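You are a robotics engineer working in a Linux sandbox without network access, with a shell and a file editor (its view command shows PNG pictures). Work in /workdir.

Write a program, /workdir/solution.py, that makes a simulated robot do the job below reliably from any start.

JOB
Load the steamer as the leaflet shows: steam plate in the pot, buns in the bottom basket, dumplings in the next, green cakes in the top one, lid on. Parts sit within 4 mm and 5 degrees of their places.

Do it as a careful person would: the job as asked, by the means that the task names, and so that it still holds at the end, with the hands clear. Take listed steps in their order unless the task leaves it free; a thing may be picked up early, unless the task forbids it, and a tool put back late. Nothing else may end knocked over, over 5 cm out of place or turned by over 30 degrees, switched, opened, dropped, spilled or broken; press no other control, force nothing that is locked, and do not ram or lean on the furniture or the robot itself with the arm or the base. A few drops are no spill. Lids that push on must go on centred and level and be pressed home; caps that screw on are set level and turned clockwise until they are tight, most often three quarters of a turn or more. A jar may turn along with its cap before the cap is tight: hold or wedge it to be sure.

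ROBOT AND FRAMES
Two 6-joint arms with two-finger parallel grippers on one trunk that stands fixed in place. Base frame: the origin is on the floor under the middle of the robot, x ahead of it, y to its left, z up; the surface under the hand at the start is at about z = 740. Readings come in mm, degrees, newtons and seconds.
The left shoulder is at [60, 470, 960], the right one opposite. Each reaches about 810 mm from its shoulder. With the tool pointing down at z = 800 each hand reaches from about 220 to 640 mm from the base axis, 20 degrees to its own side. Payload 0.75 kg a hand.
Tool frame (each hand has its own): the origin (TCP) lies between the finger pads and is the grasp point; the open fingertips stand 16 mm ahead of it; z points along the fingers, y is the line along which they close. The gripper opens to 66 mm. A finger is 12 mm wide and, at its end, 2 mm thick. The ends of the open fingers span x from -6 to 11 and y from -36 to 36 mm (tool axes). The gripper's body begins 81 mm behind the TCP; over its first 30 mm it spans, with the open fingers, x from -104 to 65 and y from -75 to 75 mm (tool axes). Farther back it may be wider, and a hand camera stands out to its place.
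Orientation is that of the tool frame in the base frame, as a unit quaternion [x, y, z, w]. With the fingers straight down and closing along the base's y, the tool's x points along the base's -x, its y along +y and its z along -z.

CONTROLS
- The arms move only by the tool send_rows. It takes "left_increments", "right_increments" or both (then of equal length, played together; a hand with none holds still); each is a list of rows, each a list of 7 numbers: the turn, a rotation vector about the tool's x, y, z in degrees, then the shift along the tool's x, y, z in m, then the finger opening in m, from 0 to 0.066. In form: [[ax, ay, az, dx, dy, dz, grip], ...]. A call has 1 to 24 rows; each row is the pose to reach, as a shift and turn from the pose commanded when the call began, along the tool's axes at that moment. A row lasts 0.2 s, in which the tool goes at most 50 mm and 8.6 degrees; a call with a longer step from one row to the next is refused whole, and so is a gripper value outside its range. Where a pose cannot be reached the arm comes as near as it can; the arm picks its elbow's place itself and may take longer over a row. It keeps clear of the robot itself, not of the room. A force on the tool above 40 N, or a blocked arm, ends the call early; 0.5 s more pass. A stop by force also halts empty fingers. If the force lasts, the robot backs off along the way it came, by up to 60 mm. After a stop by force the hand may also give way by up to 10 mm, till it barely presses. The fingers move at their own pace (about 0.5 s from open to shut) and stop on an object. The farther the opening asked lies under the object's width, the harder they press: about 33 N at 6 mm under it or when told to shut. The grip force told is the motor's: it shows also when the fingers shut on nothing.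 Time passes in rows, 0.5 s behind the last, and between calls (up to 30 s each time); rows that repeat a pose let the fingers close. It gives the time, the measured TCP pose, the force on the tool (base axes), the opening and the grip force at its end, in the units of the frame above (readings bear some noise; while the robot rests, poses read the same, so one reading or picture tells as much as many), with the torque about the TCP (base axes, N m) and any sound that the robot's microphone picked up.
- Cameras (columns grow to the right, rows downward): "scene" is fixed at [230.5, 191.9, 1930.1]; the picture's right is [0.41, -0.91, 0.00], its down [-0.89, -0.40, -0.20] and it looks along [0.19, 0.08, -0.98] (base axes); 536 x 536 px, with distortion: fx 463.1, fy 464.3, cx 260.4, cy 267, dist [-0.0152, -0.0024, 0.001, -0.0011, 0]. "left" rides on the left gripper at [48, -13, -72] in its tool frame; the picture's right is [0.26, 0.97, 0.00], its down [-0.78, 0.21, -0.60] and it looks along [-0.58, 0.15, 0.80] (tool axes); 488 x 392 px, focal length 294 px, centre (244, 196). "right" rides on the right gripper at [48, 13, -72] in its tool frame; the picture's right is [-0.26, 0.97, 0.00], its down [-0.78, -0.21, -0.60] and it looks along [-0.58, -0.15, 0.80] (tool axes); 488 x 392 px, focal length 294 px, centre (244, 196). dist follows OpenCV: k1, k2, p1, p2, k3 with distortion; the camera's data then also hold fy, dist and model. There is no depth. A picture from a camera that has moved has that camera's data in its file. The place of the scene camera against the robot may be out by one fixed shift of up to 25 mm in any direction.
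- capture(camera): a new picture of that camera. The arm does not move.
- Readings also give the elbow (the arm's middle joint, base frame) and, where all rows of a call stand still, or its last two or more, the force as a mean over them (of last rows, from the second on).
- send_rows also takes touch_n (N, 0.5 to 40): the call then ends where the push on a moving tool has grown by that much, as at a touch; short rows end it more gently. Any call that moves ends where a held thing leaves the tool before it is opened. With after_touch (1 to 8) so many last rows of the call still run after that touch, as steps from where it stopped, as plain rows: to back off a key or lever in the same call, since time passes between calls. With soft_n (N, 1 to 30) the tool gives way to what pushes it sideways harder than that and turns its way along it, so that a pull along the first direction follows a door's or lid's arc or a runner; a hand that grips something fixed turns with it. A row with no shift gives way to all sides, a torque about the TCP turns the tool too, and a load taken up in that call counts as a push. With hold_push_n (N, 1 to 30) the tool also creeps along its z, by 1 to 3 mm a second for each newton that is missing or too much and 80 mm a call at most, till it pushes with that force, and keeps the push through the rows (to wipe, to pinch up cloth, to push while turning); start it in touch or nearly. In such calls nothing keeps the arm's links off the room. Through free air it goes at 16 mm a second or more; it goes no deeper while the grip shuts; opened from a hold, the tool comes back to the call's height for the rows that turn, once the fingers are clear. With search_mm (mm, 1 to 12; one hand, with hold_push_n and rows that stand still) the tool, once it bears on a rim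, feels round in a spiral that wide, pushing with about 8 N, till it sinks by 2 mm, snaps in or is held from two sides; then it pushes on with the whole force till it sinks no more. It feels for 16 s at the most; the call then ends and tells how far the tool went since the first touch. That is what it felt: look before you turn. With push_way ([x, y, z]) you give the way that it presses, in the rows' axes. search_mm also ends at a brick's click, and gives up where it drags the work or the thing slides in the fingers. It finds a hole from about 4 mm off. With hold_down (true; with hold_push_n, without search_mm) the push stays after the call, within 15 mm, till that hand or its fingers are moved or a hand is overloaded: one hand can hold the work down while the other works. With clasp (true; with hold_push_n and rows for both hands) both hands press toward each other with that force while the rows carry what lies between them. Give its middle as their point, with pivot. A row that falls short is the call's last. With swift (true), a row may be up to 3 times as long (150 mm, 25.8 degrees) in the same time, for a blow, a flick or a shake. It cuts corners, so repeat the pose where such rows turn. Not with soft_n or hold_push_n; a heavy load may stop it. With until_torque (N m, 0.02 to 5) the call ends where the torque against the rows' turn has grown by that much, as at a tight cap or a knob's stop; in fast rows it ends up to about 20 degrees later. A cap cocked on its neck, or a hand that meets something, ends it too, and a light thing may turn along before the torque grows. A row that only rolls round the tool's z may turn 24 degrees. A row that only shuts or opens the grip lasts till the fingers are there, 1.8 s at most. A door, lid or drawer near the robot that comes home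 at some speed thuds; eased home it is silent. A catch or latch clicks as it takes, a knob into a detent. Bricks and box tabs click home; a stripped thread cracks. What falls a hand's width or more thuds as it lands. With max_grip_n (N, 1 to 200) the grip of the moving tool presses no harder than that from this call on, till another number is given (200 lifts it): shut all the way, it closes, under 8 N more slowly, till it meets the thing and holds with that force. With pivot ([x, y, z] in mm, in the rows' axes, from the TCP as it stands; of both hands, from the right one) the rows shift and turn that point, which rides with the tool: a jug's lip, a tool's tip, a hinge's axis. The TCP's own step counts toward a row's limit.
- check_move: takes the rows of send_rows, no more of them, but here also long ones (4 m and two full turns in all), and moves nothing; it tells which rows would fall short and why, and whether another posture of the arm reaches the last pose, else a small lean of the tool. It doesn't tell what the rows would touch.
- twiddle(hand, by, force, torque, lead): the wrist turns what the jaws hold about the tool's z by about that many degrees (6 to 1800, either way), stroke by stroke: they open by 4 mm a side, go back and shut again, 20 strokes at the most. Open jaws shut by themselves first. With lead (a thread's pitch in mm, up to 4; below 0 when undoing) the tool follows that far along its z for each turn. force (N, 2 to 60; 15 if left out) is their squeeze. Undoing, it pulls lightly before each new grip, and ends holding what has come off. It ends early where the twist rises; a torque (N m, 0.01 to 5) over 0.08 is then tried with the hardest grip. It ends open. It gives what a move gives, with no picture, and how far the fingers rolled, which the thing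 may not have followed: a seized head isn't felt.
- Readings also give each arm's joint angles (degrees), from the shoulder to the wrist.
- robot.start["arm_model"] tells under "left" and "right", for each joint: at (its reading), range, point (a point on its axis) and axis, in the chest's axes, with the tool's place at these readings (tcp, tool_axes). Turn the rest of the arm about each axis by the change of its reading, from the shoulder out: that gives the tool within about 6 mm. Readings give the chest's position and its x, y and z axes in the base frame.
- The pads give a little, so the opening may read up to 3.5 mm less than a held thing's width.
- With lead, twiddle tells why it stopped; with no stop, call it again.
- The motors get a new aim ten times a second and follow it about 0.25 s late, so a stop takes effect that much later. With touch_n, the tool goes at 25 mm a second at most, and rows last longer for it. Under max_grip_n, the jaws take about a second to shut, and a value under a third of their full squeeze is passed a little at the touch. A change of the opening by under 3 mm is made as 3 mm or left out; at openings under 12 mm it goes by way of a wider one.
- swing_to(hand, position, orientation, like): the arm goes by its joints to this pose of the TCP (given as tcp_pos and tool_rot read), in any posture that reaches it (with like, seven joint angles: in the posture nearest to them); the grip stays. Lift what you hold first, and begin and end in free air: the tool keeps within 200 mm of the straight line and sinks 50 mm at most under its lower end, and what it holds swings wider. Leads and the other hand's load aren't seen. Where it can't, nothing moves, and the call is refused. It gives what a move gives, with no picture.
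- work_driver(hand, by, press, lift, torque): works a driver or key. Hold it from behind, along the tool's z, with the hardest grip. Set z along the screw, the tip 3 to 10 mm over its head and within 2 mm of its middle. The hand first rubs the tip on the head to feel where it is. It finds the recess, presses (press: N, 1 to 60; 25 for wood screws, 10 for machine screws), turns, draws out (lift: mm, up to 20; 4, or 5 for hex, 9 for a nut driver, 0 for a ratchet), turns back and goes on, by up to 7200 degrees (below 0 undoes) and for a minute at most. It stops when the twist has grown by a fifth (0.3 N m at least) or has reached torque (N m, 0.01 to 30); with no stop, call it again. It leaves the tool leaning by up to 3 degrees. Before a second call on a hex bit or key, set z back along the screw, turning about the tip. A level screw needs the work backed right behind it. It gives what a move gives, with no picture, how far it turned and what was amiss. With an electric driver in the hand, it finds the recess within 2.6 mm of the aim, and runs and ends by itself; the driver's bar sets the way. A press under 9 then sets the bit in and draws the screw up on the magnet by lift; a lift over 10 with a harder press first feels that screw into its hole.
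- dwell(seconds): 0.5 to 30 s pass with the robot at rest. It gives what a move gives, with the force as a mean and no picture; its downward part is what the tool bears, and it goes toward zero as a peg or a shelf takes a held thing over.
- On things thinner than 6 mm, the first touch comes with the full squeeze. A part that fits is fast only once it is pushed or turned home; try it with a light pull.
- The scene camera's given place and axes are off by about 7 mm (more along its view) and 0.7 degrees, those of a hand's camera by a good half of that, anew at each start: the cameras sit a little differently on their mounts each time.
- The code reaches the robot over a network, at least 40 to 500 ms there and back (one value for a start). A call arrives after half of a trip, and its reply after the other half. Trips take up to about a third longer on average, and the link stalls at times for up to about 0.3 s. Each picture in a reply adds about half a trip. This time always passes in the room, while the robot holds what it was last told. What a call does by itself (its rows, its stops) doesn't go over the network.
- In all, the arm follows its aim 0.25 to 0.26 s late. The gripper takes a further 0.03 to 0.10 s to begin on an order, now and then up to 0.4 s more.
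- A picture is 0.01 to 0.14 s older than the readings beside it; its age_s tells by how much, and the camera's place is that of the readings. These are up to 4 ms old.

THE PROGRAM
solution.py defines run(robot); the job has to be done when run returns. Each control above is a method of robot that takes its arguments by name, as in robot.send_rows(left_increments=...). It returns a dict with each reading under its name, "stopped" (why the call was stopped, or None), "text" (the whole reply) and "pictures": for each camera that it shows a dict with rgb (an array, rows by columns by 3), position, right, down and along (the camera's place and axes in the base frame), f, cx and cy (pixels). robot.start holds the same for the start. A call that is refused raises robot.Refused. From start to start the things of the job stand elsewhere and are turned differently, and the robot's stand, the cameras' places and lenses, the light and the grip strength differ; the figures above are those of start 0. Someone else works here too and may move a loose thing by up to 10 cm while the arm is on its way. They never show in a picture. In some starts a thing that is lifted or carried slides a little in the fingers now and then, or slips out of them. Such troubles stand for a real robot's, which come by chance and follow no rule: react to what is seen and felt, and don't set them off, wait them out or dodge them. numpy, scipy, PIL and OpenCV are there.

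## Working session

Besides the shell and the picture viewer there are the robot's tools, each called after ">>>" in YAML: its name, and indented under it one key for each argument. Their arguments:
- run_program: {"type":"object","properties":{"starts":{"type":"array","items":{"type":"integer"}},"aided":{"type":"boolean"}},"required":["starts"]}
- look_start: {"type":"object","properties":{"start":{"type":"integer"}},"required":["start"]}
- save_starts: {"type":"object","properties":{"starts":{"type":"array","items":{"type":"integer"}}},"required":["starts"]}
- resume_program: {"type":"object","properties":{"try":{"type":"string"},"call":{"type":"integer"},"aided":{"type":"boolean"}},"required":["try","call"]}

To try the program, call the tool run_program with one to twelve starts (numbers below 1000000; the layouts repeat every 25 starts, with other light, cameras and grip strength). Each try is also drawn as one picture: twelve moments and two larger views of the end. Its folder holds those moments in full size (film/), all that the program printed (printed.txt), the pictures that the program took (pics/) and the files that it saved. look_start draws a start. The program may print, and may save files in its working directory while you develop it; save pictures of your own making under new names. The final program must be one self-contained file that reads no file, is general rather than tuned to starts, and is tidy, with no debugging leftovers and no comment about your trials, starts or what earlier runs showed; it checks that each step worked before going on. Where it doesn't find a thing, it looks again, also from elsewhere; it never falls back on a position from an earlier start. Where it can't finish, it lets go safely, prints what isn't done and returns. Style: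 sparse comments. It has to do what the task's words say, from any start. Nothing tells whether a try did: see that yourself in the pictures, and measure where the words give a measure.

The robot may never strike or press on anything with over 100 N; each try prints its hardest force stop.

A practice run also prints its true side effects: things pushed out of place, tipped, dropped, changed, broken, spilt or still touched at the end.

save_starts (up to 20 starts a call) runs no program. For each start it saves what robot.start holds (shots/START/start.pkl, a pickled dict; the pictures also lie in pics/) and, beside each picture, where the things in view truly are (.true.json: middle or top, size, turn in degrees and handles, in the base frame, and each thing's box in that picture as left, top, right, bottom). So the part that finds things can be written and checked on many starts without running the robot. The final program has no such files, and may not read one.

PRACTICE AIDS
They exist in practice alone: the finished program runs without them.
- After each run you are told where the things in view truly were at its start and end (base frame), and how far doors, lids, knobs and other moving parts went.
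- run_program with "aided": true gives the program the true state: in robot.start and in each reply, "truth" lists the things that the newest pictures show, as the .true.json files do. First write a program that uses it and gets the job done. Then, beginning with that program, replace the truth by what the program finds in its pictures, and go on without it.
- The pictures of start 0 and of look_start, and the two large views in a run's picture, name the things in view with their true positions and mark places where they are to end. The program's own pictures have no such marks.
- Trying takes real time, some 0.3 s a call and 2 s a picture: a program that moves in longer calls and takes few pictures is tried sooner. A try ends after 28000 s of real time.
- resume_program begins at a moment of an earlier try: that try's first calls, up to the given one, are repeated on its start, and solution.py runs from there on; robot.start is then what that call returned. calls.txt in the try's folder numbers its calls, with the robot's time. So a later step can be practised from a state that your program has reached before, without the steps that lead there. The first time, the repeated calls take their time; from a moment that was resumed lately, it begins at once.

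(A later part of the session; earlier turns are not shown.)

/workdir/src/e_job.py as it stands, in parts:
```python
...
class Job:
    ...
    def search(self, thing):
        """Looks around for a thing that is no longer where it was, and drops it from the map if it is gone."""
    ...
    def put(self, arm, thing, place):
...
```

View /workdir/tmp/pv.png

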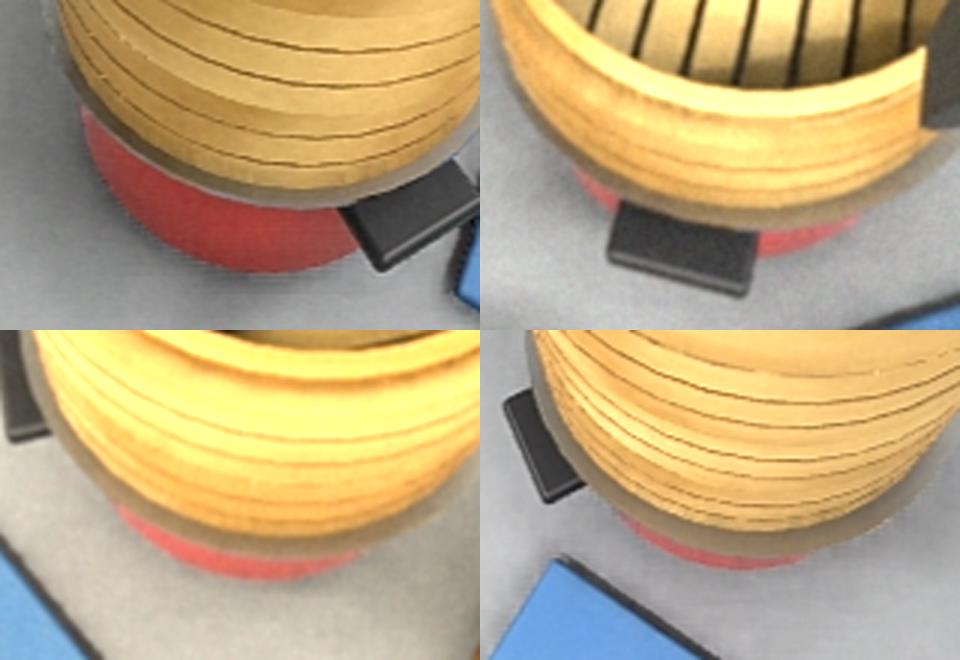

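```bash
cd /workdir; python3 ev.py runs/015_start{2,5,8,10,14,23}; for s in 2 5 8 10; do echo "== $s"; grep -E 'TRANSFER|SEATED|failed|SEARCH|STOCK' runs/015_start$s/notes.txt | awk '/TRANSFER/{printf "%s:%s%s ", $1, substr($3,1,1), substr($4,1,3); next} /SEATED/{sub(/^[0-9]+ SEATED/,""); printf "{%s}\n", $0; next} {printf "<%s> ", $2}'; echo; done
```

```text
015_start2 | plate -2,0 t0 | b0 -1,0 t0 y1 | b1 -2,0 t0 y-3 | b2 -3,1 t0 y2 | lid MISSING
      bun: 1.7 2.4 2.5 2.4 | dumpling: 1.9 1.9 1.8 2.3 1.5 | cake: 2.8 1.5 2.0 2.6
015_start5 | plate 1,-1 t0 | b0 0,1 t0 y0 | b1 -2,1 t0 y0 | b2 -3,1 t0 y1 | lid MISSING
      bun: 2.3 1.2 1.6 0.8 | dumpling: 2.2 2.5 0.9 1.9 1.0 | cake: 1.7 3.4
015_start8 | plate 2,1 t0 | b0 1,2 t0 y2 | b1 2,1 t0 y3 | b2 0,1 t0 y2 | lid MISSING
      bun: 1.3 1.1 2.1 1.3 | dumpling: 1.2 1.7 1.9 1.2 1.7 | cake: 2.9 1.8 1.7
015_start10 | plate 1,0 t0 | b0 2,-1 t0 y1 | b1 4,-2 t0 y0 | b2 3,7 t4 y-8 | lid MISSING
      bun: 1.2 2.1 3.1 1.8 | dumpling: 0.2 1.2 0.5 2.4 2.3 | cake: 2.5/t3 10.2/t3 4.7/t3
015_start14 | plate 0,0 t0 | b0 0,0 t0 y0 | b1 0,0 t0 y-1 | b2 MISSING | lid MISSING
      bun: 0.6 0.6 0.6 0.7
015_start23 | plate 1,-1 t0 | b0 2,-1 t0 y1 | b1 2,1 t0 y2 | b2 MISSING | lid MISSING
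      bun: 0.8 1.4 0.8 1.4 | bun: 2.3/t4
== 2
77:lcak 96:rpla 115:lpla { plate [-1.4  0.1  0.1] pot [-1.4  0.1] 0.54 0.00}
143:lbas { basket [0.6 0.6 1.2] pot [0.6 0.6] 0.54 2.50}
172:lbun 199:lbun 224:lbun 252:lbun 277:lbun 303:lbun 338:lbas { basket [-0.5  1.   0.5] pot [-0.5  1. ] 0.40 2.50}
375:ldum 398:ldum 423:ldum 451:ldum 480:rdum 499:ldum 536:lbas { basket [-1.2  1.9  0.3] pot [-1.2  1.9] 0.32 2.50}
568:lcak 592:lcak 619:rcak 639:lcak 670:rcak <failed:> <SEARCH> 700:lcak 731:rcak 751:lcak 788:llid { lid [-0.7 -0.4 -0.7] pot [-1.4  0.7] 0.72 0.00}

== 5
97:ldum 116:rpla 136:lpla { plate [ 0.3 -0.3  0.1] pot [ 0.3 -0.3] 0.23 0.00}
170:lbas { basket [ 0.8 -1.6  1.2] pot [ 0.8 -1.6] 0.21 0.50}
202:lbun 228:lbun 253:lbun 273:lbun 297:lbun 323:lbun 366:lbun 392:lbun 411:lbun 445:lbas { basket [ 0.8 -2.   0.2] pot [ 1.  -1.2] 0.22 1.50}
473:lbas 656:lbas { basket [-1.5  0.2  0.6] pot [-1.2  1. ] 0.23 0.50}
685:ldum 710:ldum 737:ldum 762:rdum 782:ldum 810:rdum 829:ldum 856:rdum 876:ldum 910:lbas { basket [-0.7 -1.2  0.2] pot [-1.1 -0.9] 0.42 1.00}
942:lcak 967:rcak 987:lcak 1016:lcak 1039:lcak 1062:lcak 1086:rcak 1106:lcak 1134:rcak 1153:lcak 1190:rcak 1210:lcak 1238:lcak 1274:rlid 1295:llid { lid [ 0.3 -0.3 -0. ] pot [-5.2  1.4] 0.24 0.00}
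1328:llid { lid [ 0.7 -0.2  1.2] pot [-4.8  1.5] 1.26 0.00}
1359:llid { lid [ 1.1 -0.5 -0.3] pot [-4.4  1.2] 0.24 0.00}
1386:llid { lid [0.9 0.2 0.3] pot [-4.6  1.8] 0.23 0.00}
1414:llid { lid [ 0.4  0.2 -0. ] pot [-5.1  1.9] 0.27 0.00}
1443:llid { lid [-0.8  0.2  0.1] pot [-6.4  1.8] 0.26 0.00}
1474:llid { lid [1.  0.4 0.1] pot [-4.5  2. ] 0.29 0.00}
1505:llid { lid [ 0.6 -0.  -0. ] pot [-4.9  1.6] 0.27 0.00}
1535:llid { lid [ 1.3 -0.4  0.4] pot [-4.2  1.2] 0.23 0.00}

== 8
97:rdum 117:ldum 137:rpla 157:lpla { plate [2.3 0.2 0.1] pot [2.3 0.2] 0.36 0.00}
192:lbas { basket [ 0.2 -0.7  1.1] pot [ 0.2 -0.7] 0.31 2.00}
221:lbun 249:lbun <failed:> <SEARCH> 275:lbun 303:lbun 326:lbun 352:lbun 387:lbas { basket [ 0.1 -0.7  0.7] pot [ 0.1 -0.7] 0.22 3.00}
417:lbas { basket [0.8 0.3 0.8] pot [0.8 0.3] 0.42 4.00}
444:lbas { basket [ 0.2 -0.5  1.2] pot [ 0.2 -0.5] 0.42 2.50}
472:ldum 498:ldum 525:ldum 551:ldum 579:rdum 598:ldum 632:lbas { basket [ 2.1 -1.8  0.3] pot [ 2.1 -1.8] 0.43 4.00}
665:lbas { basket [-0.   0.6  0.3] pot [-0.   0.6] 0.29 1.00}
697:lcak <failed:> <SEARCH> <STOCK> <STOCK> 804:lcak 835:rcak <SEARCH> 868:lcak 897:rcak 916:lcak 942:lcak <failed:> <SEARCH> 969:lcak 994:rcak 1013:lcak 1041:rcak 1061:lcak 1096:llid { lid [ 0.7 -0.9 -0.8] pot [ 0.7 -0.9] 0.39 0.00}

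== 10
96:lbun <failed:> <SEARCH> 119:ldum 137:lbun 155:rpla 176:lpla { plate [0.6 0.9 0.2] pot [0.6 0.9] 0.15 0.00}
211:lbas { basket [0.  0.7 1.5] pot [0.  0.7] 0.60 3.00}
244:lbas { basket [-0.4  0.4  1.8] pot [-0.4  0.4] 0.56 4.00}
272:lbas { basket [ 0.  -0.5  1.9] pot [ 0.  -0.5] 0.66 2.00}
301:lbun 326:lbun 353:lbun 381:lbun 412:lbas { basket [-0.7 -0.5  0. ] pot [-0.7 -0.1] 0.64 3.50}
444:lbas { basket [-0.6 -0.3  0.5] pot [-0.6  0.1] 0.71 2.50}
476:ldum 506:ldum 532:ldum 561:ldum 591:rdum 610:ldum 648:lbas { basket [ 0.9 -0.1  0.7] pot [ 0.9 -0.1] 0.86 1.00}
680:lcak 707:rcak 726:lcak 753:lcak 780:lcak <failed:> 811:lcak <failed:> <SEARCH> 861:lcak 880:lcak 908:lcak 932:lcak 959:rcak 978:lcak 1005:lcak 1031:lcak 1066:lcak 1093:rcak 1113:lcak <failed:> <SEARCH> 1164:lcak 1183:lcak 1224:lcak 1249:lcak 1274:lcak 1303:lcak 1339:lcak 1359:lcak 
```

```bash
cd /workdir; cat tmp/food.py | head -50; python3 tmp/food.py runs/015_start10 | cut -c1-190 | tail -32
```

```text
import sys,re,numpy as np
def vec(s): return np.array(s.split(),float)
for run in sys.argv[1:]:
    L=[l for l in open(run+'/notes.txt').read().split('\n') if '   follow' not in l and '   route' not in l]
    print('==',run); cur=None
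    for i,l in enumerate(L):
        m=re.match(r'(\d+) TRANSFER left (bun|dumpling|cake) \[(.*?)\] \[(.*?)\]',l)
        if m:
            cur=dict(call=m[1],kind=m[2],frm=vec(m[3]),to=vec(m[4]),loads=[]) if vec(m[4])[2]>800 else None; continue
        if 'TRANSFER' in l or 'failed' in l: cur=None
        if not cur: continue
        w=l.split()
        if w[1]=='plan' and 'down' not in cur: cur['g']=int(w[5])*6-12
        if w[1]=='load': cur['loads'].append(vec(re.search(r'\[(.*?)\]',l)[1]))
        if w[1]=='put': cur['put']=float(w[2])
        if w[1]=='base': cur['base']=vec(re.search(r'\[(.*?)\]',l)[1])
        if w[1]=='down': cur['down']=vec(re.search(r'\[(.*?)\]',l)[1])
        if w[1]=='refit' and w[2]==cur['kind'] and 'down' in cur:
            a=re.findall(r'\[(.*?)\]',l)
            if np.linalg.norm((vec(a[0])-cur['to'])[:2])<14:
                d=vec(a[0])-cur['to']; f=lambda v:' '.join('%4.1f'%x for x in v)
                print(cur['call'],cur['kind'][:3],'R' if cur['frm'][2]>800 else ' ','lean%3d'%cur['g'],'put%3.0f'%cur['put'],'| load',f(cur['loads'][0][::2]),'>',f(cur['loads'][-1][::2]),'| base',f(cur['base'][:2]),'| down',f(cur['down']),'| err',f(d[:2])); cur=None
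== runs/015_start10
301 bun   lean 30 put  4 | load -0.3 -1.0 >  0.1 -0.9 | base  0.3  0.3 | down  0.9 -0.6  1.8 | err  0.3  0.9
326 bun   lean 30 put 30 | load -0.4 -0.9 > -0.1 -0.4 | base  0.9 -0.1 | down  1.6 -1.3  0.7 | err  1.5  0.2
353 bun   lean -6 put 23 | load  0.6  0.5 > -0.5 -0.1 | base -0.4 -0.5 | down -0.4 -1.7  2.0 | err -0.5 -0.1
381 bun   lean  6 put 24 | load  0.2  0.4 > -0.8 -0.6 | base  0.4  2.0 | down  0.7  1.9  0.3 | err  1.8  2.9
476 dum   lean 36 put  4 | load -0.0 -0.4 >  0.5  0.0 | base  0.2 -0.1 | down  0.7  0.0 -1.5 | err  0.4  0.0
506 dum   lean 36 put 15 | load -1.1 -0.6 > -1.3 -0.8 | base  0.1 -0.1 | down -1.2 -0.9 -0.1 | err -1.0 -0.5
532 dum   lean 36 put 22 | load -1.8 -1.6 > -2.2 -1.4 | base  0.7 -0.4 | down  1.5 -1.2  2.4 | err  1.8 -0.4
561 dum   lean 36 put 26 | load  0.0  0.3 >  1.1 -0.6 | base  0.7 -0.3 | down -0.6 -0.6 -0.2 | err -0.7  1.1
610 dum   lean  6 put 23 | load  0.2  0.0 > -0.2  0.1 | base  0.6 -0.3 | down  0.7 -0.4  1.3 | err  1.9 -0.1
680 cak   lean 42 put  6 | load -0.0  0.4 >  0.5  0.2 | base -0.6  0.1 | down -1.6  0.1  1.7 | err -1.3  1.8
726 cak   lean 36 put 27 | load -0.3 -0.1 >  0.6  0.1 | base -0.1 -0.5 | down -0.1 -1.7  1.5 | err  2.2 -2.8
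753 cak R lean 36 put 20 | load  0.8  0.5 >  0.6  0.3 | base -0.2  0.3 | down -0.4 -1.8  2.5 | err  0.5 -2.4
880 cak   lean 36 put 19 | load  0.3  0.5 >  0.9  0.6 | base -0.3 -0.2 | down -1.2  1.2  1.3 | err  1.2  1.7
908 cak R lean 36 put 36 | load  0.8  0.7 >  0.5  0.6 | base  0.1 -0.3 | down  0.1 -2.4  5.4 | err  2.8 -2.7
932 cak R lean 36 put 20 | load -0.2  0.1 > -0.3 -0.1 | base -1.0 -1.1 | down -2.5 -1.8  0.3 | err -1.1 -1.0
978 cak   lean 24 put 51 | load -0.8 -0.2 > -0.3 -0.3 | base -1.3 -2.5 | down -2.4 -3.9  0.8 | err -1.6 -2.5
1005 cak R lean 36 put 20 | load  0.7  0.4 >  0.1 -0.0 | base  2.2  0.3 | down -0.5 -2.0  1.9 | err -0.1 -2.4
1031 cak R lean 24 put 32 | load  3.4  1.8 >  4.0  2.7 | base  2.2  0.9 | down  1.0  0.1 -0.7 | err  1.1  3.5
1066 cak R lean 36 put 26 | load  0.9  0.5 >  0.6  0.4 | base  0.3  0.9 | down -0.1  0.9  0.1 | err  1.2  2.3
1183 cak   lean 30 put 34 | load -0.3  0.1 > -0.6 -0.2 | base -3.9 -0.7 | down -3.7  0.3  2.0 | err -1.9  5.0
1224 cak R lean 36 put 16 | load  0.3 -0.1 >  0.0 -0.2 | base -1.0 -1.1 | down -1.2 -2.7 -1.5 | err  0.4 -2.2
1249 cak   lean 42 put 62 | load -0.0 -0.0 >  0.0  0.1 | base  0.0 -0.7 | down  0.6 -1.0  3.4 | err  0.3 -0.3
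1274 cak R lean 30 put 44 | load  0.0 -0.2 >  2.5  1.1 | base  3.0  0.6 | down  3.0  1.9  4.3 | err  3.0  0.5
1303 cak R lean 30 put 13 | load  0.1  0.0 > -0.1  0.1 | base -2.2 -1.3 | down -1.5 -3.0 -0.0 | err -1.7 -2.8
1359 cak   lean 42 put 74 | load -0.4 -0.4 >  0.3  0.2 | base -3.0  0.5 | down -5.9 -0.5  4.4 | err -5.3  3.2
```

```bash
cd /workdir; cat > tmp/set.py <<'E'
import sys,re,numpy as np
for run in sys.argv[1:]:
    L=open(run+'/notes.txt').read().split('\n'); print('==',run); kind=None
    for i,l in enumerate(L):
        w=l.split()
        if len(w)>3 and w[1]=='TRANSFER': kind=w[3]; z=float(re.findall(r'\[(.*?)\]',l)[1].split()[2])
        if len(w)>1 and w[1]=='put': put=w[2]
        if len(w)>1 and w[1]=='down' and z>800 and kind in('bun','cake','dumpling'):
            j=i-1; o=[]
            while 'follow' in L[j]: o.insert(0,' '.join('%.1f'%float(x) for x in re.search(r'\[(.*?)\]',L[j])[1].split())); j-=1
            print(w[0],kind[:3],put[:2],'|',' | '.join(o[-3:-1]),'(%d) >> low'%(len(o)-1),o[-1],'down',re.search(r'\[(.*?)\]',l)[1])
E
python3 tmp/set.py runs/015_start10 runs/015_start8 runs/015_start2 | cut -c1-150
```

```text
== runs/015_start10
320 bun 4. | 0.7 0.2 -0.4 (1) >> low -0.0 -0.9 3.1 down  0.9 -0.6  1.8
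347 bun 30 | -0.2 -1.5 0.5 | -0.4 -0.2 -1.3 (3) >> low 1.2 -1.0 1.9 down  1.6 -1.3  0.7
375 bun 22 | -0.6 -0.2 -3.0 | 0.0 0.2 -1.4 (2) >> low -0.0 -1.4 3.3 down -0.4 -1.7  2. 
399 bun 24 |  (0) >> low 0.2 -0.2 1.7 down 0.7 1.9 0.3
500 dum 3. | -1.0 -0.8 -0.7 | 0.1 -0.2 1.5 (5) >> low 0.4 0.2 0.0 down  0.7  0.  -1.5
526 dum 15 | -0.9 0.8 -2.7 | -0.7 0.1 0.4 (2) >> low -0.4 -0.8 1.6 down -1.2 -0.9 -0.1
555 dum 21 | -0.6 -0.9 -2.0 | 0.5 -0.4 1.5 (5) >> low 0.4 -0.4 3.1 down  1.5 -1.2  2.4
585 dum 26 | -2.3 -0.0 -5.5 | -1.5 -0.3 -4.2 (5) >> low 0.2 0.2 1.4 down -0.6 -0.6 -0.2
634 dum 23 | -0.2 -0.6 1.7 | -0.4 0.1 -1.2 (4) >> low 0.5 -0.2 2.9 down  0.7 -0.4  1.3
701 cak 5. | -0.4 -0.8 -1.5 | -0.4 -0.4 -0.7 (2) >> low -0.6 0.6 3.3 down -1.6  0.1  1.7
747 cak 26 | 0.1 -0.3 0.8 (1) >> low -0.0 -0.7 3.1 down -0.1 -1.7  1.5
774 cak 20 | 0.2 -1.1 3.3 | -0.6 -0.0 0.4 (3) >> low 0.9 -0.5 3.9 down -0.4 -1.8  2.5
834 cak 76 | 0.8 -1.2 14.4 | 0.1 -0.9 15.0 (5) >> low 2.7 1.0 20.7 down  3.6  1.4 19.8
902 cak 18 | 1.0 1.3 0.9 | 0.2 0.5 1.7 (4) >> low 0.3 0.1 2.8 down -1.2  1.2  1.3
926 cak 36 | -0.3 -0.1 -0.6 (1) >> low -0.1 -0.1 6.2 down  0.1 -2.4  5.4
953 cak 19 | -0.3 0.7 -2.2 | 0.2 -0.6 0.6 (3) >> low 0.0 0.6 1.5 down -2.5 -1.8  0.3
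999 cak 51 | -1.3 -2.9 1.0 | -0.7 -0.2 1.0 (2) >> low -0.4 -1.2 2.2 down -2.4 -3.9  0.8
1025 cak 20 | -1.1 2.0 -2.1 | -0.4 0.0 -1.4 (2) >> low -0.6 -1.5 3.2 down -0.5 -2.   1.9
1049 cak 31 |  (0) >> low -1.2 -0.8 0.7 down  1.   0.1 -0.7
1087 cak 25 | 0.2 -0.7 -1.0 | 0.5 -0.3 -0.6 (3) >> low 0.6 -0.5 2.0 down -0.1  0.9  0.1
1138 cak 57 | 2.8 0.5 17.1 | 1.6 0.9 16.1 (5) >> low 1.2 1.0 21.8 down  4.3  0.8 20.5
1207 cak 34 | -0.7 0.6 -0.7 | 0.4 1.4 -2.3 (5) >> low -0.4 -0.3 3.7 down -3.7  0.3  2. 
1243 cak 16 | 0.2 -1.0 2.4 | -0.0 -0.5 -0.3 (2) >> low 0.8 0.3 -0.5 down -1.2 -2.7 -1.5
1268 cak 61 | 1.4 -1.2 0.1 | 0.3 0.2 -1.1 (2) >> low 0.2 -0.3 4.6 down  0.6 -1.   3.4
1297 cak 44 | 0.2 0.9 1.3 | 0.0 0.5 0.8 (5) >> low 0.9 0.7 5.7 down 3.  1.9 4.3
1325 cak 13 | 0.7 -0.5 0.3 | 0.3 -0.3 2.9 (5) >> low 1.3 -0.1 1.5 down -1.5 -3.  -0. 
1382 cak 73 | 0.4 -1.0 -4.0 | -0.9 0.7 -0.1 (5) >> low 0.6 0.0 4.8 down -5.9 -0.5  4.4
== runs/015_start8
243 bun 4. | 0.6 0.5 -0.4 | -0.6 -0.2 -0.4 (3) >> low 0.7 0.5 1.8 down 0.1 0.8 0.5
297 bun 8. | 0.2 -0.8 0.6 | 0.3 -0.6 -0.8 (4) >> low 0.9 -0.6 3.7 down  1.8 -1.9  2.3
320 bun 10 |  (0) >> low -1.5 0.2 1.9 down -3.   0.9  0.6
346 bun 17 | 0.1 0.3 -1.2 (1) >> low -0.6 0.2 3.8 down -0.1 -0.1  2.3
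374 bun 24 | -0.9 -0.1 -0.6 | -0.1 -0.4 1.3 (3) >> low 0.5 -0.3 1.8 down -0.  -1.5  0.5
492 dum 2. | 0.7 -0.6 0.5 | 0.2 -0.3 0.4 (2) >> low -0.7 0.1 0.8 down -0.5 -0.1 -0.8
519 dum 10 | -0.1 -1.2 -0.4 | 0.4 -0.1 -1.0 (3) >> low -0.5 -0.4 0.9 down  0.3 -1.3 -0.3
545 dum 15 | -0.2 -0.0 -0.1 (1) >> low 0.2 -0.1 1.4 down -1.   0.9 -0.3
573 dum 15 | 0.1 -0.8 -0.4 | -1.3 0.3 -0.3 (5) >> low -0.3 -0.2 1.9 down -2.  -0.9  0.5
619 dum 17 | -0.6 -0.6 -0.4 | 0.3 -0.1 0.1 (2) >> low -0.4 0.2 1.5 down -0.1  0.   0.1
829 cak 7. | -0.3 0.3 -2.6 | 0.0 0.3 0.0 (5) >> low 0.2 -0.4 2.2 down 0.  0.2 0.6
891 cak 10 | -0.9 -0.3 -2.1 | -0.1 -0.5 1.2 (4) >> low -0.4 -0.4 2.9 down -0.1 -0.8  1.4
936 cak 27 |  (0) >> low -0.1 0.9 1.7 down -1.4  1.4  0.5
988 cak 11 | -1.0 0.2 0.0 | -0.1 -0.6 0.8 (2) >> low 0.5 -0.6 2.7 down -0.2  0.   1.2
1035 cak 25 | 0.3 -0.6 1.5 | -0.5 0.1 1.0 (3) >> low -0.2 0.3 4.0 down -0.8  0.9  2.5
1083 cak 21 | -1.2 -0.7 -1.3 | 0.1 -0.6 -0.8 (2) >> low -0.3 -0.6 3.6 down  0.  -1.9  2.1
== runs/015_start2
193 bun 1. | 0.7 -0.6 1.2 | 0.1 -0.7 0.6 (2) >> low 0.4 0.6 1.7 down 1.1 0.7 0.2
218 bun 4. | 0.8 -0.4 0.6 | -0.6 -0.2 -0.8 (2) >> low 0.1 -0.5 2.3 down -0.2 -1.7  0.9
246 bun 13 | 0.4 -0.7 2.1 | 0.3 -0.0 0.3 (4) >> low 0.8 -0.3 1.2 down  0.3 -0.7 -0.5
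271 bun 13 | 1.5 -0.7 -0.9 | -0.5 -0.0 -0.7 (2) >> low -0.7 0.3 1.6 down -0.3 -0.9  0.5
297 bun 11 | 0.3 1.4 0.1 | -0.6 0.5 0.3 (2) >> low -1.0 0.4 1.6 down -1.8  0.5  0. 
325 bun 22 | -1.1 0.3 0.7 | -0.6 0.0 1.0 (3) >> low 0.2 -0.3 2.3 down -1.2 -1.2  1. 
392 dum 1. |  (0) >> low -0.6 0.7 1.3 down -1.3  1.   0.1
417 dum 11 | -0.2 0.8 0.4 (1) >> low 0.3 -0.2 1.5 down -0.1  0.5 -0. 
445 dum 12 | -1.1 0.4 1.1 | 0.3 0.0 -0.5 (4) >> low 0.1 -0.2 0.2 down  1.  -0.7 -1.7
474 dum 7. | -1.1 0.4 -0.4 | 0.0 0.0 -0.0 (4) >> low -0.3 -0.1 3.2 down  0.1 -1.4  1.7
523 dum 15 | 0.7 -0.4 1.4 | -0.0 -0.3 2.2 (3) >> low 0.9 -0.1 0.1 down  0.8 -0.4 -1.3
586 cak 1. | -0.3 0.6 0.3 (1) >> low -0.3 -0.0 1.1 down -0.8  0.9 -0.1
613 cak 10 | -0.4 0.8 -0.3 | -0.6 -0.2 0.5 (2) >> low 0.7 -0.7 3.7 down  0.5 -1.7  2.1
664 cak 14 | -0.7 0.1 -2.1 | -0.4 -0.1 -0.0 (4) >> low -0.5 0.6 4.7 down -1.7  0.1  3.3
725 cak 20 | 0.1 0.7 1.5 | -0.3 -0.1 0.2 (5) >> low 0.2 -0.3 4.2 down  0.2 -1.6  2.9
775 cak 26 | 0.5 -0.8 1.8 | 0.3 -0.4 1.5 (4) >> low 0.3 -0.5 2.5 down  1.1 -1.1  1. 
```

```bash
cd /workdir; ls; wc -l src/*.py; cat src/a_kin.py; cat src/b_vis.py
```

```text
build.sh
dev.py
ev.py
exp1.py
exp2.py
exp3.py
exp4.py
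geo.py
kin.py
mock.py
mont.py
moves.py
pics
play_data.py
plot.py
probes
refine.py
refits.py
runs
sfm.py
sfm2.py
shots
solution.py
src
start0
t1.py
t10.py
t11.py
t12.py
t13.py
t14.py
t15.py
t16.py
t17.py
t2.py
t3.py
t4.py
t5.py
t6.py
t7.py
t8.py
t9.py
tmp
  111 src/a_kin.py
  160 src/b_vis.py
  307 src/b_zfit.py
  147 src/c_arm.py
  191 src/d_room.py
  715 src/e_job.py
   41 src/z_dev.py
 1672 total
"""Loads the steamer: plate, three baskets with their food, lid.

Each arm calibrates itself from its hand camera, things are found by fitting their
outlines, the left arm does the stacking and the right arm passes it what is out of reach.
Lengths are in mm, joint angles in radians, other angles in degrees.
"""
import functools
import itertools

import cv2
import numpy as np
from scipy.linalg import block_diag
from scipy.ndimage import map_coordinates, maximum_filter
from scipy.optimize import least_squares
from scipy.signal import fftconvolve
from scipy.spatial.transform import Rotation as Rot

UP = np.array([0., 0., 1.])
TABLE = 740.
BOARD = 8.
OPEN = 66.
SIDE = {'left': 1, 'right': -1}
UPPER_ARM, FOREARM, HAND = np.array([59.55, 0., 300.]), 300., 199.75
Q_MIN = np.radians([-120, -100, 29, -135, 12, -165])
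Q_MAX = np.radians([120, 67, 168, 135, 120, 165])
FOCAL, CENTRE, SIZE = 293.9, np.array([243.5, 195.5]), (488, 392)
CAM_POS = {'left': np.array([48.2, -13.4, -72.]), 'right': np.array([48., 13.4, -72.2])}
CAM_ROT = {'left': Rot.from_rotvec([-31.19, -24., 72.47], degrees=True).as_matrix(),
           'right': Rot.from_rotvec([-25.68, -33.41, 100.8], degrees=True).as_matrix()}


_NOTES = []  # dbg
def dbg(*a):  # dbg
    _NOTES.append('%d ' % len(globals().get('SPY').log if 'SPY' in globals() else []) + ' '.join(np.array2string(np.asarray(x), precision=1, suppress_small=True, max_line_width=300) if isinstance(x, np.ndarray) else '%.2f' % x if isinstance(x, float) else str(x) for x in a))  # dbg
class Trouble(Exception):
    """A step did not work out."""


class Slip(Trouble):
    """The load has left the fingers."""


# ---------------------------------------------------------------- kinematics

def norm(v):
    return np.linalg.norm(v, axis=-1)


def unit(v):
    return v / (norm(v)[..., None] + 1e-12)


def turn(rotvec):
    return Rot.from_rotvec(rotvec, degrees=True).as_matrix()


def about(axis, angle):
    """Rotation matrices about coordinate axis 0, 1 or 2, in radians."""
    i, j = (axis + 1) % 3, (axis + 2) % 3
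    m = np.zeros(np.shape(angle) + (3, 3))
    m[..., axis, axis] = 1
    m[..., i, i] = m[..., j, j] = np.cos(angle)
    m[..., j, i] = np.sin(angle)
    m[..., i, j] = -m[..., j, i]
    return m


def tool(yaw, lean=0., roll=0.):
    """Fingers down, tipped towards `yaw` by `lean` and sideways by `roll`."""
    return (about(2, np.radians(yaw)) @ about(0, np.radians(roll))
            @ about(1, np.pi - np.radians(lean)))


def circle(n):
    a = np.arange(n) * 2 * np.pi / n
    return np.c_[np.cos(a), np.sin(a), np.zeros(n)]


def shoulder(hand):
    return np.array([60., 470. * SIDE[hand], 960.])


def links(hand, q):
    """Elbow, wrist and tool orientation."""
    upper = about(2, q[..., 0]) @ about(1, q[..., 1])
    fore = upper @ about(1, q[..., 2])
    elbow = shoulder(hand) + upper @ UPPER_ARM
    rot = fore @ about(2, q[..., 3]) @ about(1, q[..., 4]) @ about(2, q[..., 5])
    return elbow, elbow + fore[..., 2] * FOREARM, rot


def forward(hand, q):
    _, wrist, rot = links(hand, q)
    return wrist + rot[..., 2] * HAND, rot


def inverse(hand, pos, rot):
    w = pos - rot[..., 2] * HAND - shoulder(hand)
    upper, bend = norm(UPPER_ARM), np.arctan2(UPPER_ARM[0], UPPER_ARM[2])
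    e = np.arccos(np.clip((norm(w) ** 2 - upper ** 2 - FOREARM ** 2) / (2 * upper * FOREARM), -1, 1))
    q1 = np.arctan2(w[..., 1], w[..., 0])
    q2 = (np.arctan2(norm(w[..., :2]), w[..., 2]) - bend
          - np.arctan2(FOREARM * np.sin(e), upper + FOREARM * np.cos(e)))
    m = np.swapaxes(about(2, q1) @ about(1, q2 + e + bend), -1, -2) @ rot
    return np.stack([q1, q2, e + bend, np.arctan2(m[..., 1, 2], m[..., 0, 2]),
                     np.arccos(np.clip(m[..., 2, 2], -1, 1)),
                     np.arctan2(m[..., 2, 1], -m[..., 2, 0])], -1)


def in_range(q, slack=0.):
    return ((q > Q_MIN - slack) & (q < Q_MAX + slack)).all(-1)


# ---------------------------------------------------------------- pictures

# One finger as the hand camera sees it, y counted outward from its pad.
FINGER_OUTLINE = np.array([[-19.8, 5., -34.], [-1.8, -.1, 16.4], [8.5, .1, 16.8], [16.3, 19.3, -24.]])
FINGER_HULL = np.vstack([FINGER_OUTLINE, [[-29, 6, -56], [-27, 28, -56], [22, 30, -46], [23, 3, -46]]])


def fingers(points, width):
    return [(points + [0, width / 2, 0]) * [1, side, 1] for side in (1, -1)]


def project(points, pos, axes):
    v = (points - pos) @ axes
    return v[..., :2] / np.maximum(v[..., 2:], 1e-3) * FOCAL + CENTRE


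def sample(image, px, border=cv2.BORDER_CONSTANT):
    grid = np.clip(px, -9, 999).astype(np.float32).reshape(len(px), -1, 2)
    return cv2.remap(image, grid, None, cv2.INTER_LINEAR, borderMode=border).reshape(px.shape[:-1] + image.shape[2:])


def ramp(x, zero, one):
    return np.clip((x - zero) / (one - zero), 0, 1)


class View:
    def __init__(self, arm, picture):
        self.arm, self.rgb, self.width = arm, picture['rgb'], arm.width
        axes = Rot.from_matrix(np.transpose([picture[k] for k in ('right', 'down', 'along')]))
        rot = axes.as_matrix() @ CAM_ROT[arm.hand].T
        self.q = inverse(arm.hand, picture['position'] - rot @ CAM_POS[arm.hand], rot)
        self.update()

    def update(self):
        self.pos, self.axes = self.arm.camera(self.q)
        self.image = cv2.GaussianBlur(self.rgb.astype(np.float32), (0, 0), .7) / self.arm.grey.astype(np.float32)
        self.free = self.arm.unhidden(self.width)
        self.maps = {}

    def project(self, points):
        return project(points, self.pos, self.axes)

    def colour(self, name):
        """How much each pixel looks like the named material, from 0 to 1."""
        if name not in self.maps:
            red, green, blue = np.moveaxis(cv2.GaussianBlur(self.image, (0, 0), .6) + .02, 2, 0)
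            self.maps[name] = COLOURS[name](np.log(red / green), np.log(blue / green), green).astype(np.float32)
        return self.maps[name]


def filling(u, v, light):
    return ramp(u, .18, .28) * ramp(u, .95, .85) * ramp(v + 1.6 * u, -.08, .1) * ramp(v, -.03, -.1) * ramp(light, .25, .35)


COLOURS = {
    'bun': lambda u, v, light: (np.interp(u - v, [-.25, -.1, 0, .07, .3, .5], [0, .45, .45, 1, 1, 0])
                                * ramp(u, -.12, -.06) * ramp(light, .3, .5)),
    'dumpling': lambda u, v, light: np.maximum(filling(u, v, light),
                                               ramp(-v - 2.3 * u, .08, .25) * ramp(u, -.02, .06) * ramp(v, -.3, -.45)),
    'filling': filling,
    'cake': lambda u, v, light: ramp(u, -.05, -.15) * ramp(v, -.15, -.3),
    'bamboo': lambda u, v, light: ramp(u, .07, .13) * ramp(u, .65, .5) * ramp(v + 1.5 * u, .05, -.05),
    'wood': lambda u, v, light: ramp(u, .33, .45) * ramp(v, -.15, -.3) * ramp(light, .75, .55),
    'red': lambda u, v, light: ramp(u, .55, .75) * ramp(v, -.45, -.3),
    'blue': lambda u, v, light: ramp(u, -.15, -.28) * ramp(v, .08, .18),
    'black': lambda u, v, light: ramp(light, .6, .4) * ramp(abs(u) + abs(v), .45, .3),
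}


# ---------------------------------------------------------------- self-calibration

def finger_distance(views):
    """Signed pixel distance from the fingers, which are dark in every picture."""
    light = np.percentile([v.rgb.max(2) for v in views], 80, axis=0).astype(np.uint8)
    dark = (light < .55 * np.percentile(light, 70)).astype(np.uint8)
    blobs = cv2.findContours(cv2.morphologyEx(dark, cv2.MORPH_OPEN, np.ones((3, 3))), cv2.RETR_EXTERNAL, cv2.CHAIN_APPROX_SIMPLE)[0]
    filled = np.zeros_like(dark)
    for blob in blobs:
        if cv2.contourArea(blob) > 3000:
            cv2.fillConvexPoly(filled, cv2.convexHull(blob), 1)
    filled |= dark & cv2.dilate(filled, np.ones((5, 5)))
    return (cv2.distanceTransform(1 - filled, cv2.DIST_L2, 0) - cv2.distanceTransform(filled, cv2.DIST_L2, 0)
            + filled - .5)


def triangulate(origin_a, ray_a, origin_b, ray_b):
    a, b, base = unit(ray_a), unit(ray_b), origin_b - origin_a
    c, on_a, on_b = (a * b).sum(1), (a * base).sum(1), (b * base).sum(1)
    t = (on_a - c * on_b) / (1 - c * c + 1e-9)
    point = origin_a + a * t[:, None]
    return point, t, norm(point - origin_b - b * (c * t - on_b)[:, None])


def match_features(views, mask, slack):
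    """Rows of: first view, second view, the feature's ray in each."""
    sift, found, rows = cv2.SIFT_create(contrastThreshold=.012, enable_precise_upscale=True), {}, []
    for i, view in enumerate(views):
        keys, codes = sift.detectAndCompute(cv2.cvtColor(view.rgb, cv2.COLOR_RGB2GRAY), mask)
        if len(keys) > 10:
            rays = np.c_[(np.array([k.pt for k in keys]) - CENTRE) / FOCAL, np.ones(len(keys))]
            found[i] = rays, np.sqrt(codes / codes.sum(1, keepdims=True))
    for i, j in itertools.combinations(found, 2):
        near = cv2.BFMatcher().knnMatch(found[i][1], found[j][1], k=2)
        near = sorted((a.distance / b.distance, a.queryIdx, a.trainIdx) for a, b in near if a.distance < .8 * b.distance)
        near = sorted({m[2]: m for m in near[::-1]}.values())
        a, b = found[i][0][[m[1] for m in near]], found[j][0][[m[2] for m in near]]
        point, depth, miss = triangulate(views[i].pos, a @ views[i].axes.T, views[j].pos, b @ views[j].axes.T)
        keep = (miss < slack * depth) & (depth > 60) & (abs(point[:, 2] - TABLE - 130) < 230)
        a, b = a[keep], b[keep]
        if len(a) >= 10:
            fits = cv2.findEssentialMat(a[:, :2].copy(), b[:, :2].copy(), np.eye(3), cv2.USAC_MAGSAC, .999, 1 / FOCAL)[1]
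            if fits is not None and fits.sum() >= 9:
                rows.append(np.c_[np.tile([i, j], (len(a), 1)), a, b][fits[:, 0] > 0][:60])
    return np.vstack(rows + [np.zeros((0, 8))])


def calibrate(arm, views):
    """Fits the joints' offsets and the camera's mount.

    Returns the places of the features seen and the doubt left in the wrist's angles.
    """
    distance = finger_distance(views)
    outline = np.vstack([np.linspace(p, q, 9)[1:-1] for p, q in zip(FINGER_OUTLINE, FINGER_OUTLINE[1:])])
    outline = np.vstack(fingers(outline, OPEN))
    spread = np.r_[.01, .5, .5, [3] * 3, [4] * 3, [.5] * 3]
    readings = np.array([v.q for v in views])

    def rays(rows):
        pos, axes = arm.camera(readings)
        i, j = rows[:, :2].T.astype(int)
        return pos[i], np.einsum('nij,nj->ni', axes[i], rows[:, 2:5]), pos[j], np.einsum('nij,nj->ni', axes[j], rows[:, 5:])

    def errors(cal, rows):
        arm.cal = cal
        here, a, there, b = rays(rows)
        u, v = np.cross(there - here, b), np.cross(there - here, a)
        px = project(outline, *arm.mount())
        edge = map_coordinates(distance, px.T[::-1], order=1, mode='nearest') * (abs(px - CENTRE) < CENTRE).all(1)
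        return np.r_[FOCAL * (a * u).sum(1) / np.hypot(norm(u), norm(v)), .7 * edge, .7 * cal / spread]

    arm.cal = np.zeros(12)
    for slack, scales in ((.17, (20, 8, 3, 1)), (.04, (3, 1, .5))):
        for view in views:
            view.update()
        rows = match_features(views, (distance > 6).astype(np.uint8), slack)
        for scale in scales:
            best = least_squares(errors, arm.cal, args=(rows,), loss='cauchy', f_scale=scale, x_scale=spread, max_nfev=30)
            arm.cal = best.x
    doubt = np.sqrt(np.diag(np.linalg.inv(best.jac.T @ best.jac + np.diag(.1 / spread ** 2))))[3:6].max()
    points, depth, miss = triangulate(*rays(rows))
    true = miss < .005 * depth
    return points[true], doubt if true.sum() > .6 * len(rows) + 30 else np.inf


def table_grey(views):
    table = np.mgrid[330:730:8, -400:600:8, 0:1].reshape(3, -1).T + UP * TABLE
    seen = np.vstack([sample(v.rgb, px)[sample(v.free, px) > .9] for v in views for px in [v.project(table)]]) + 1.
    return np.median(seen[np.ptp(np.log(seen), axis=1) < .25], axis=0)
```

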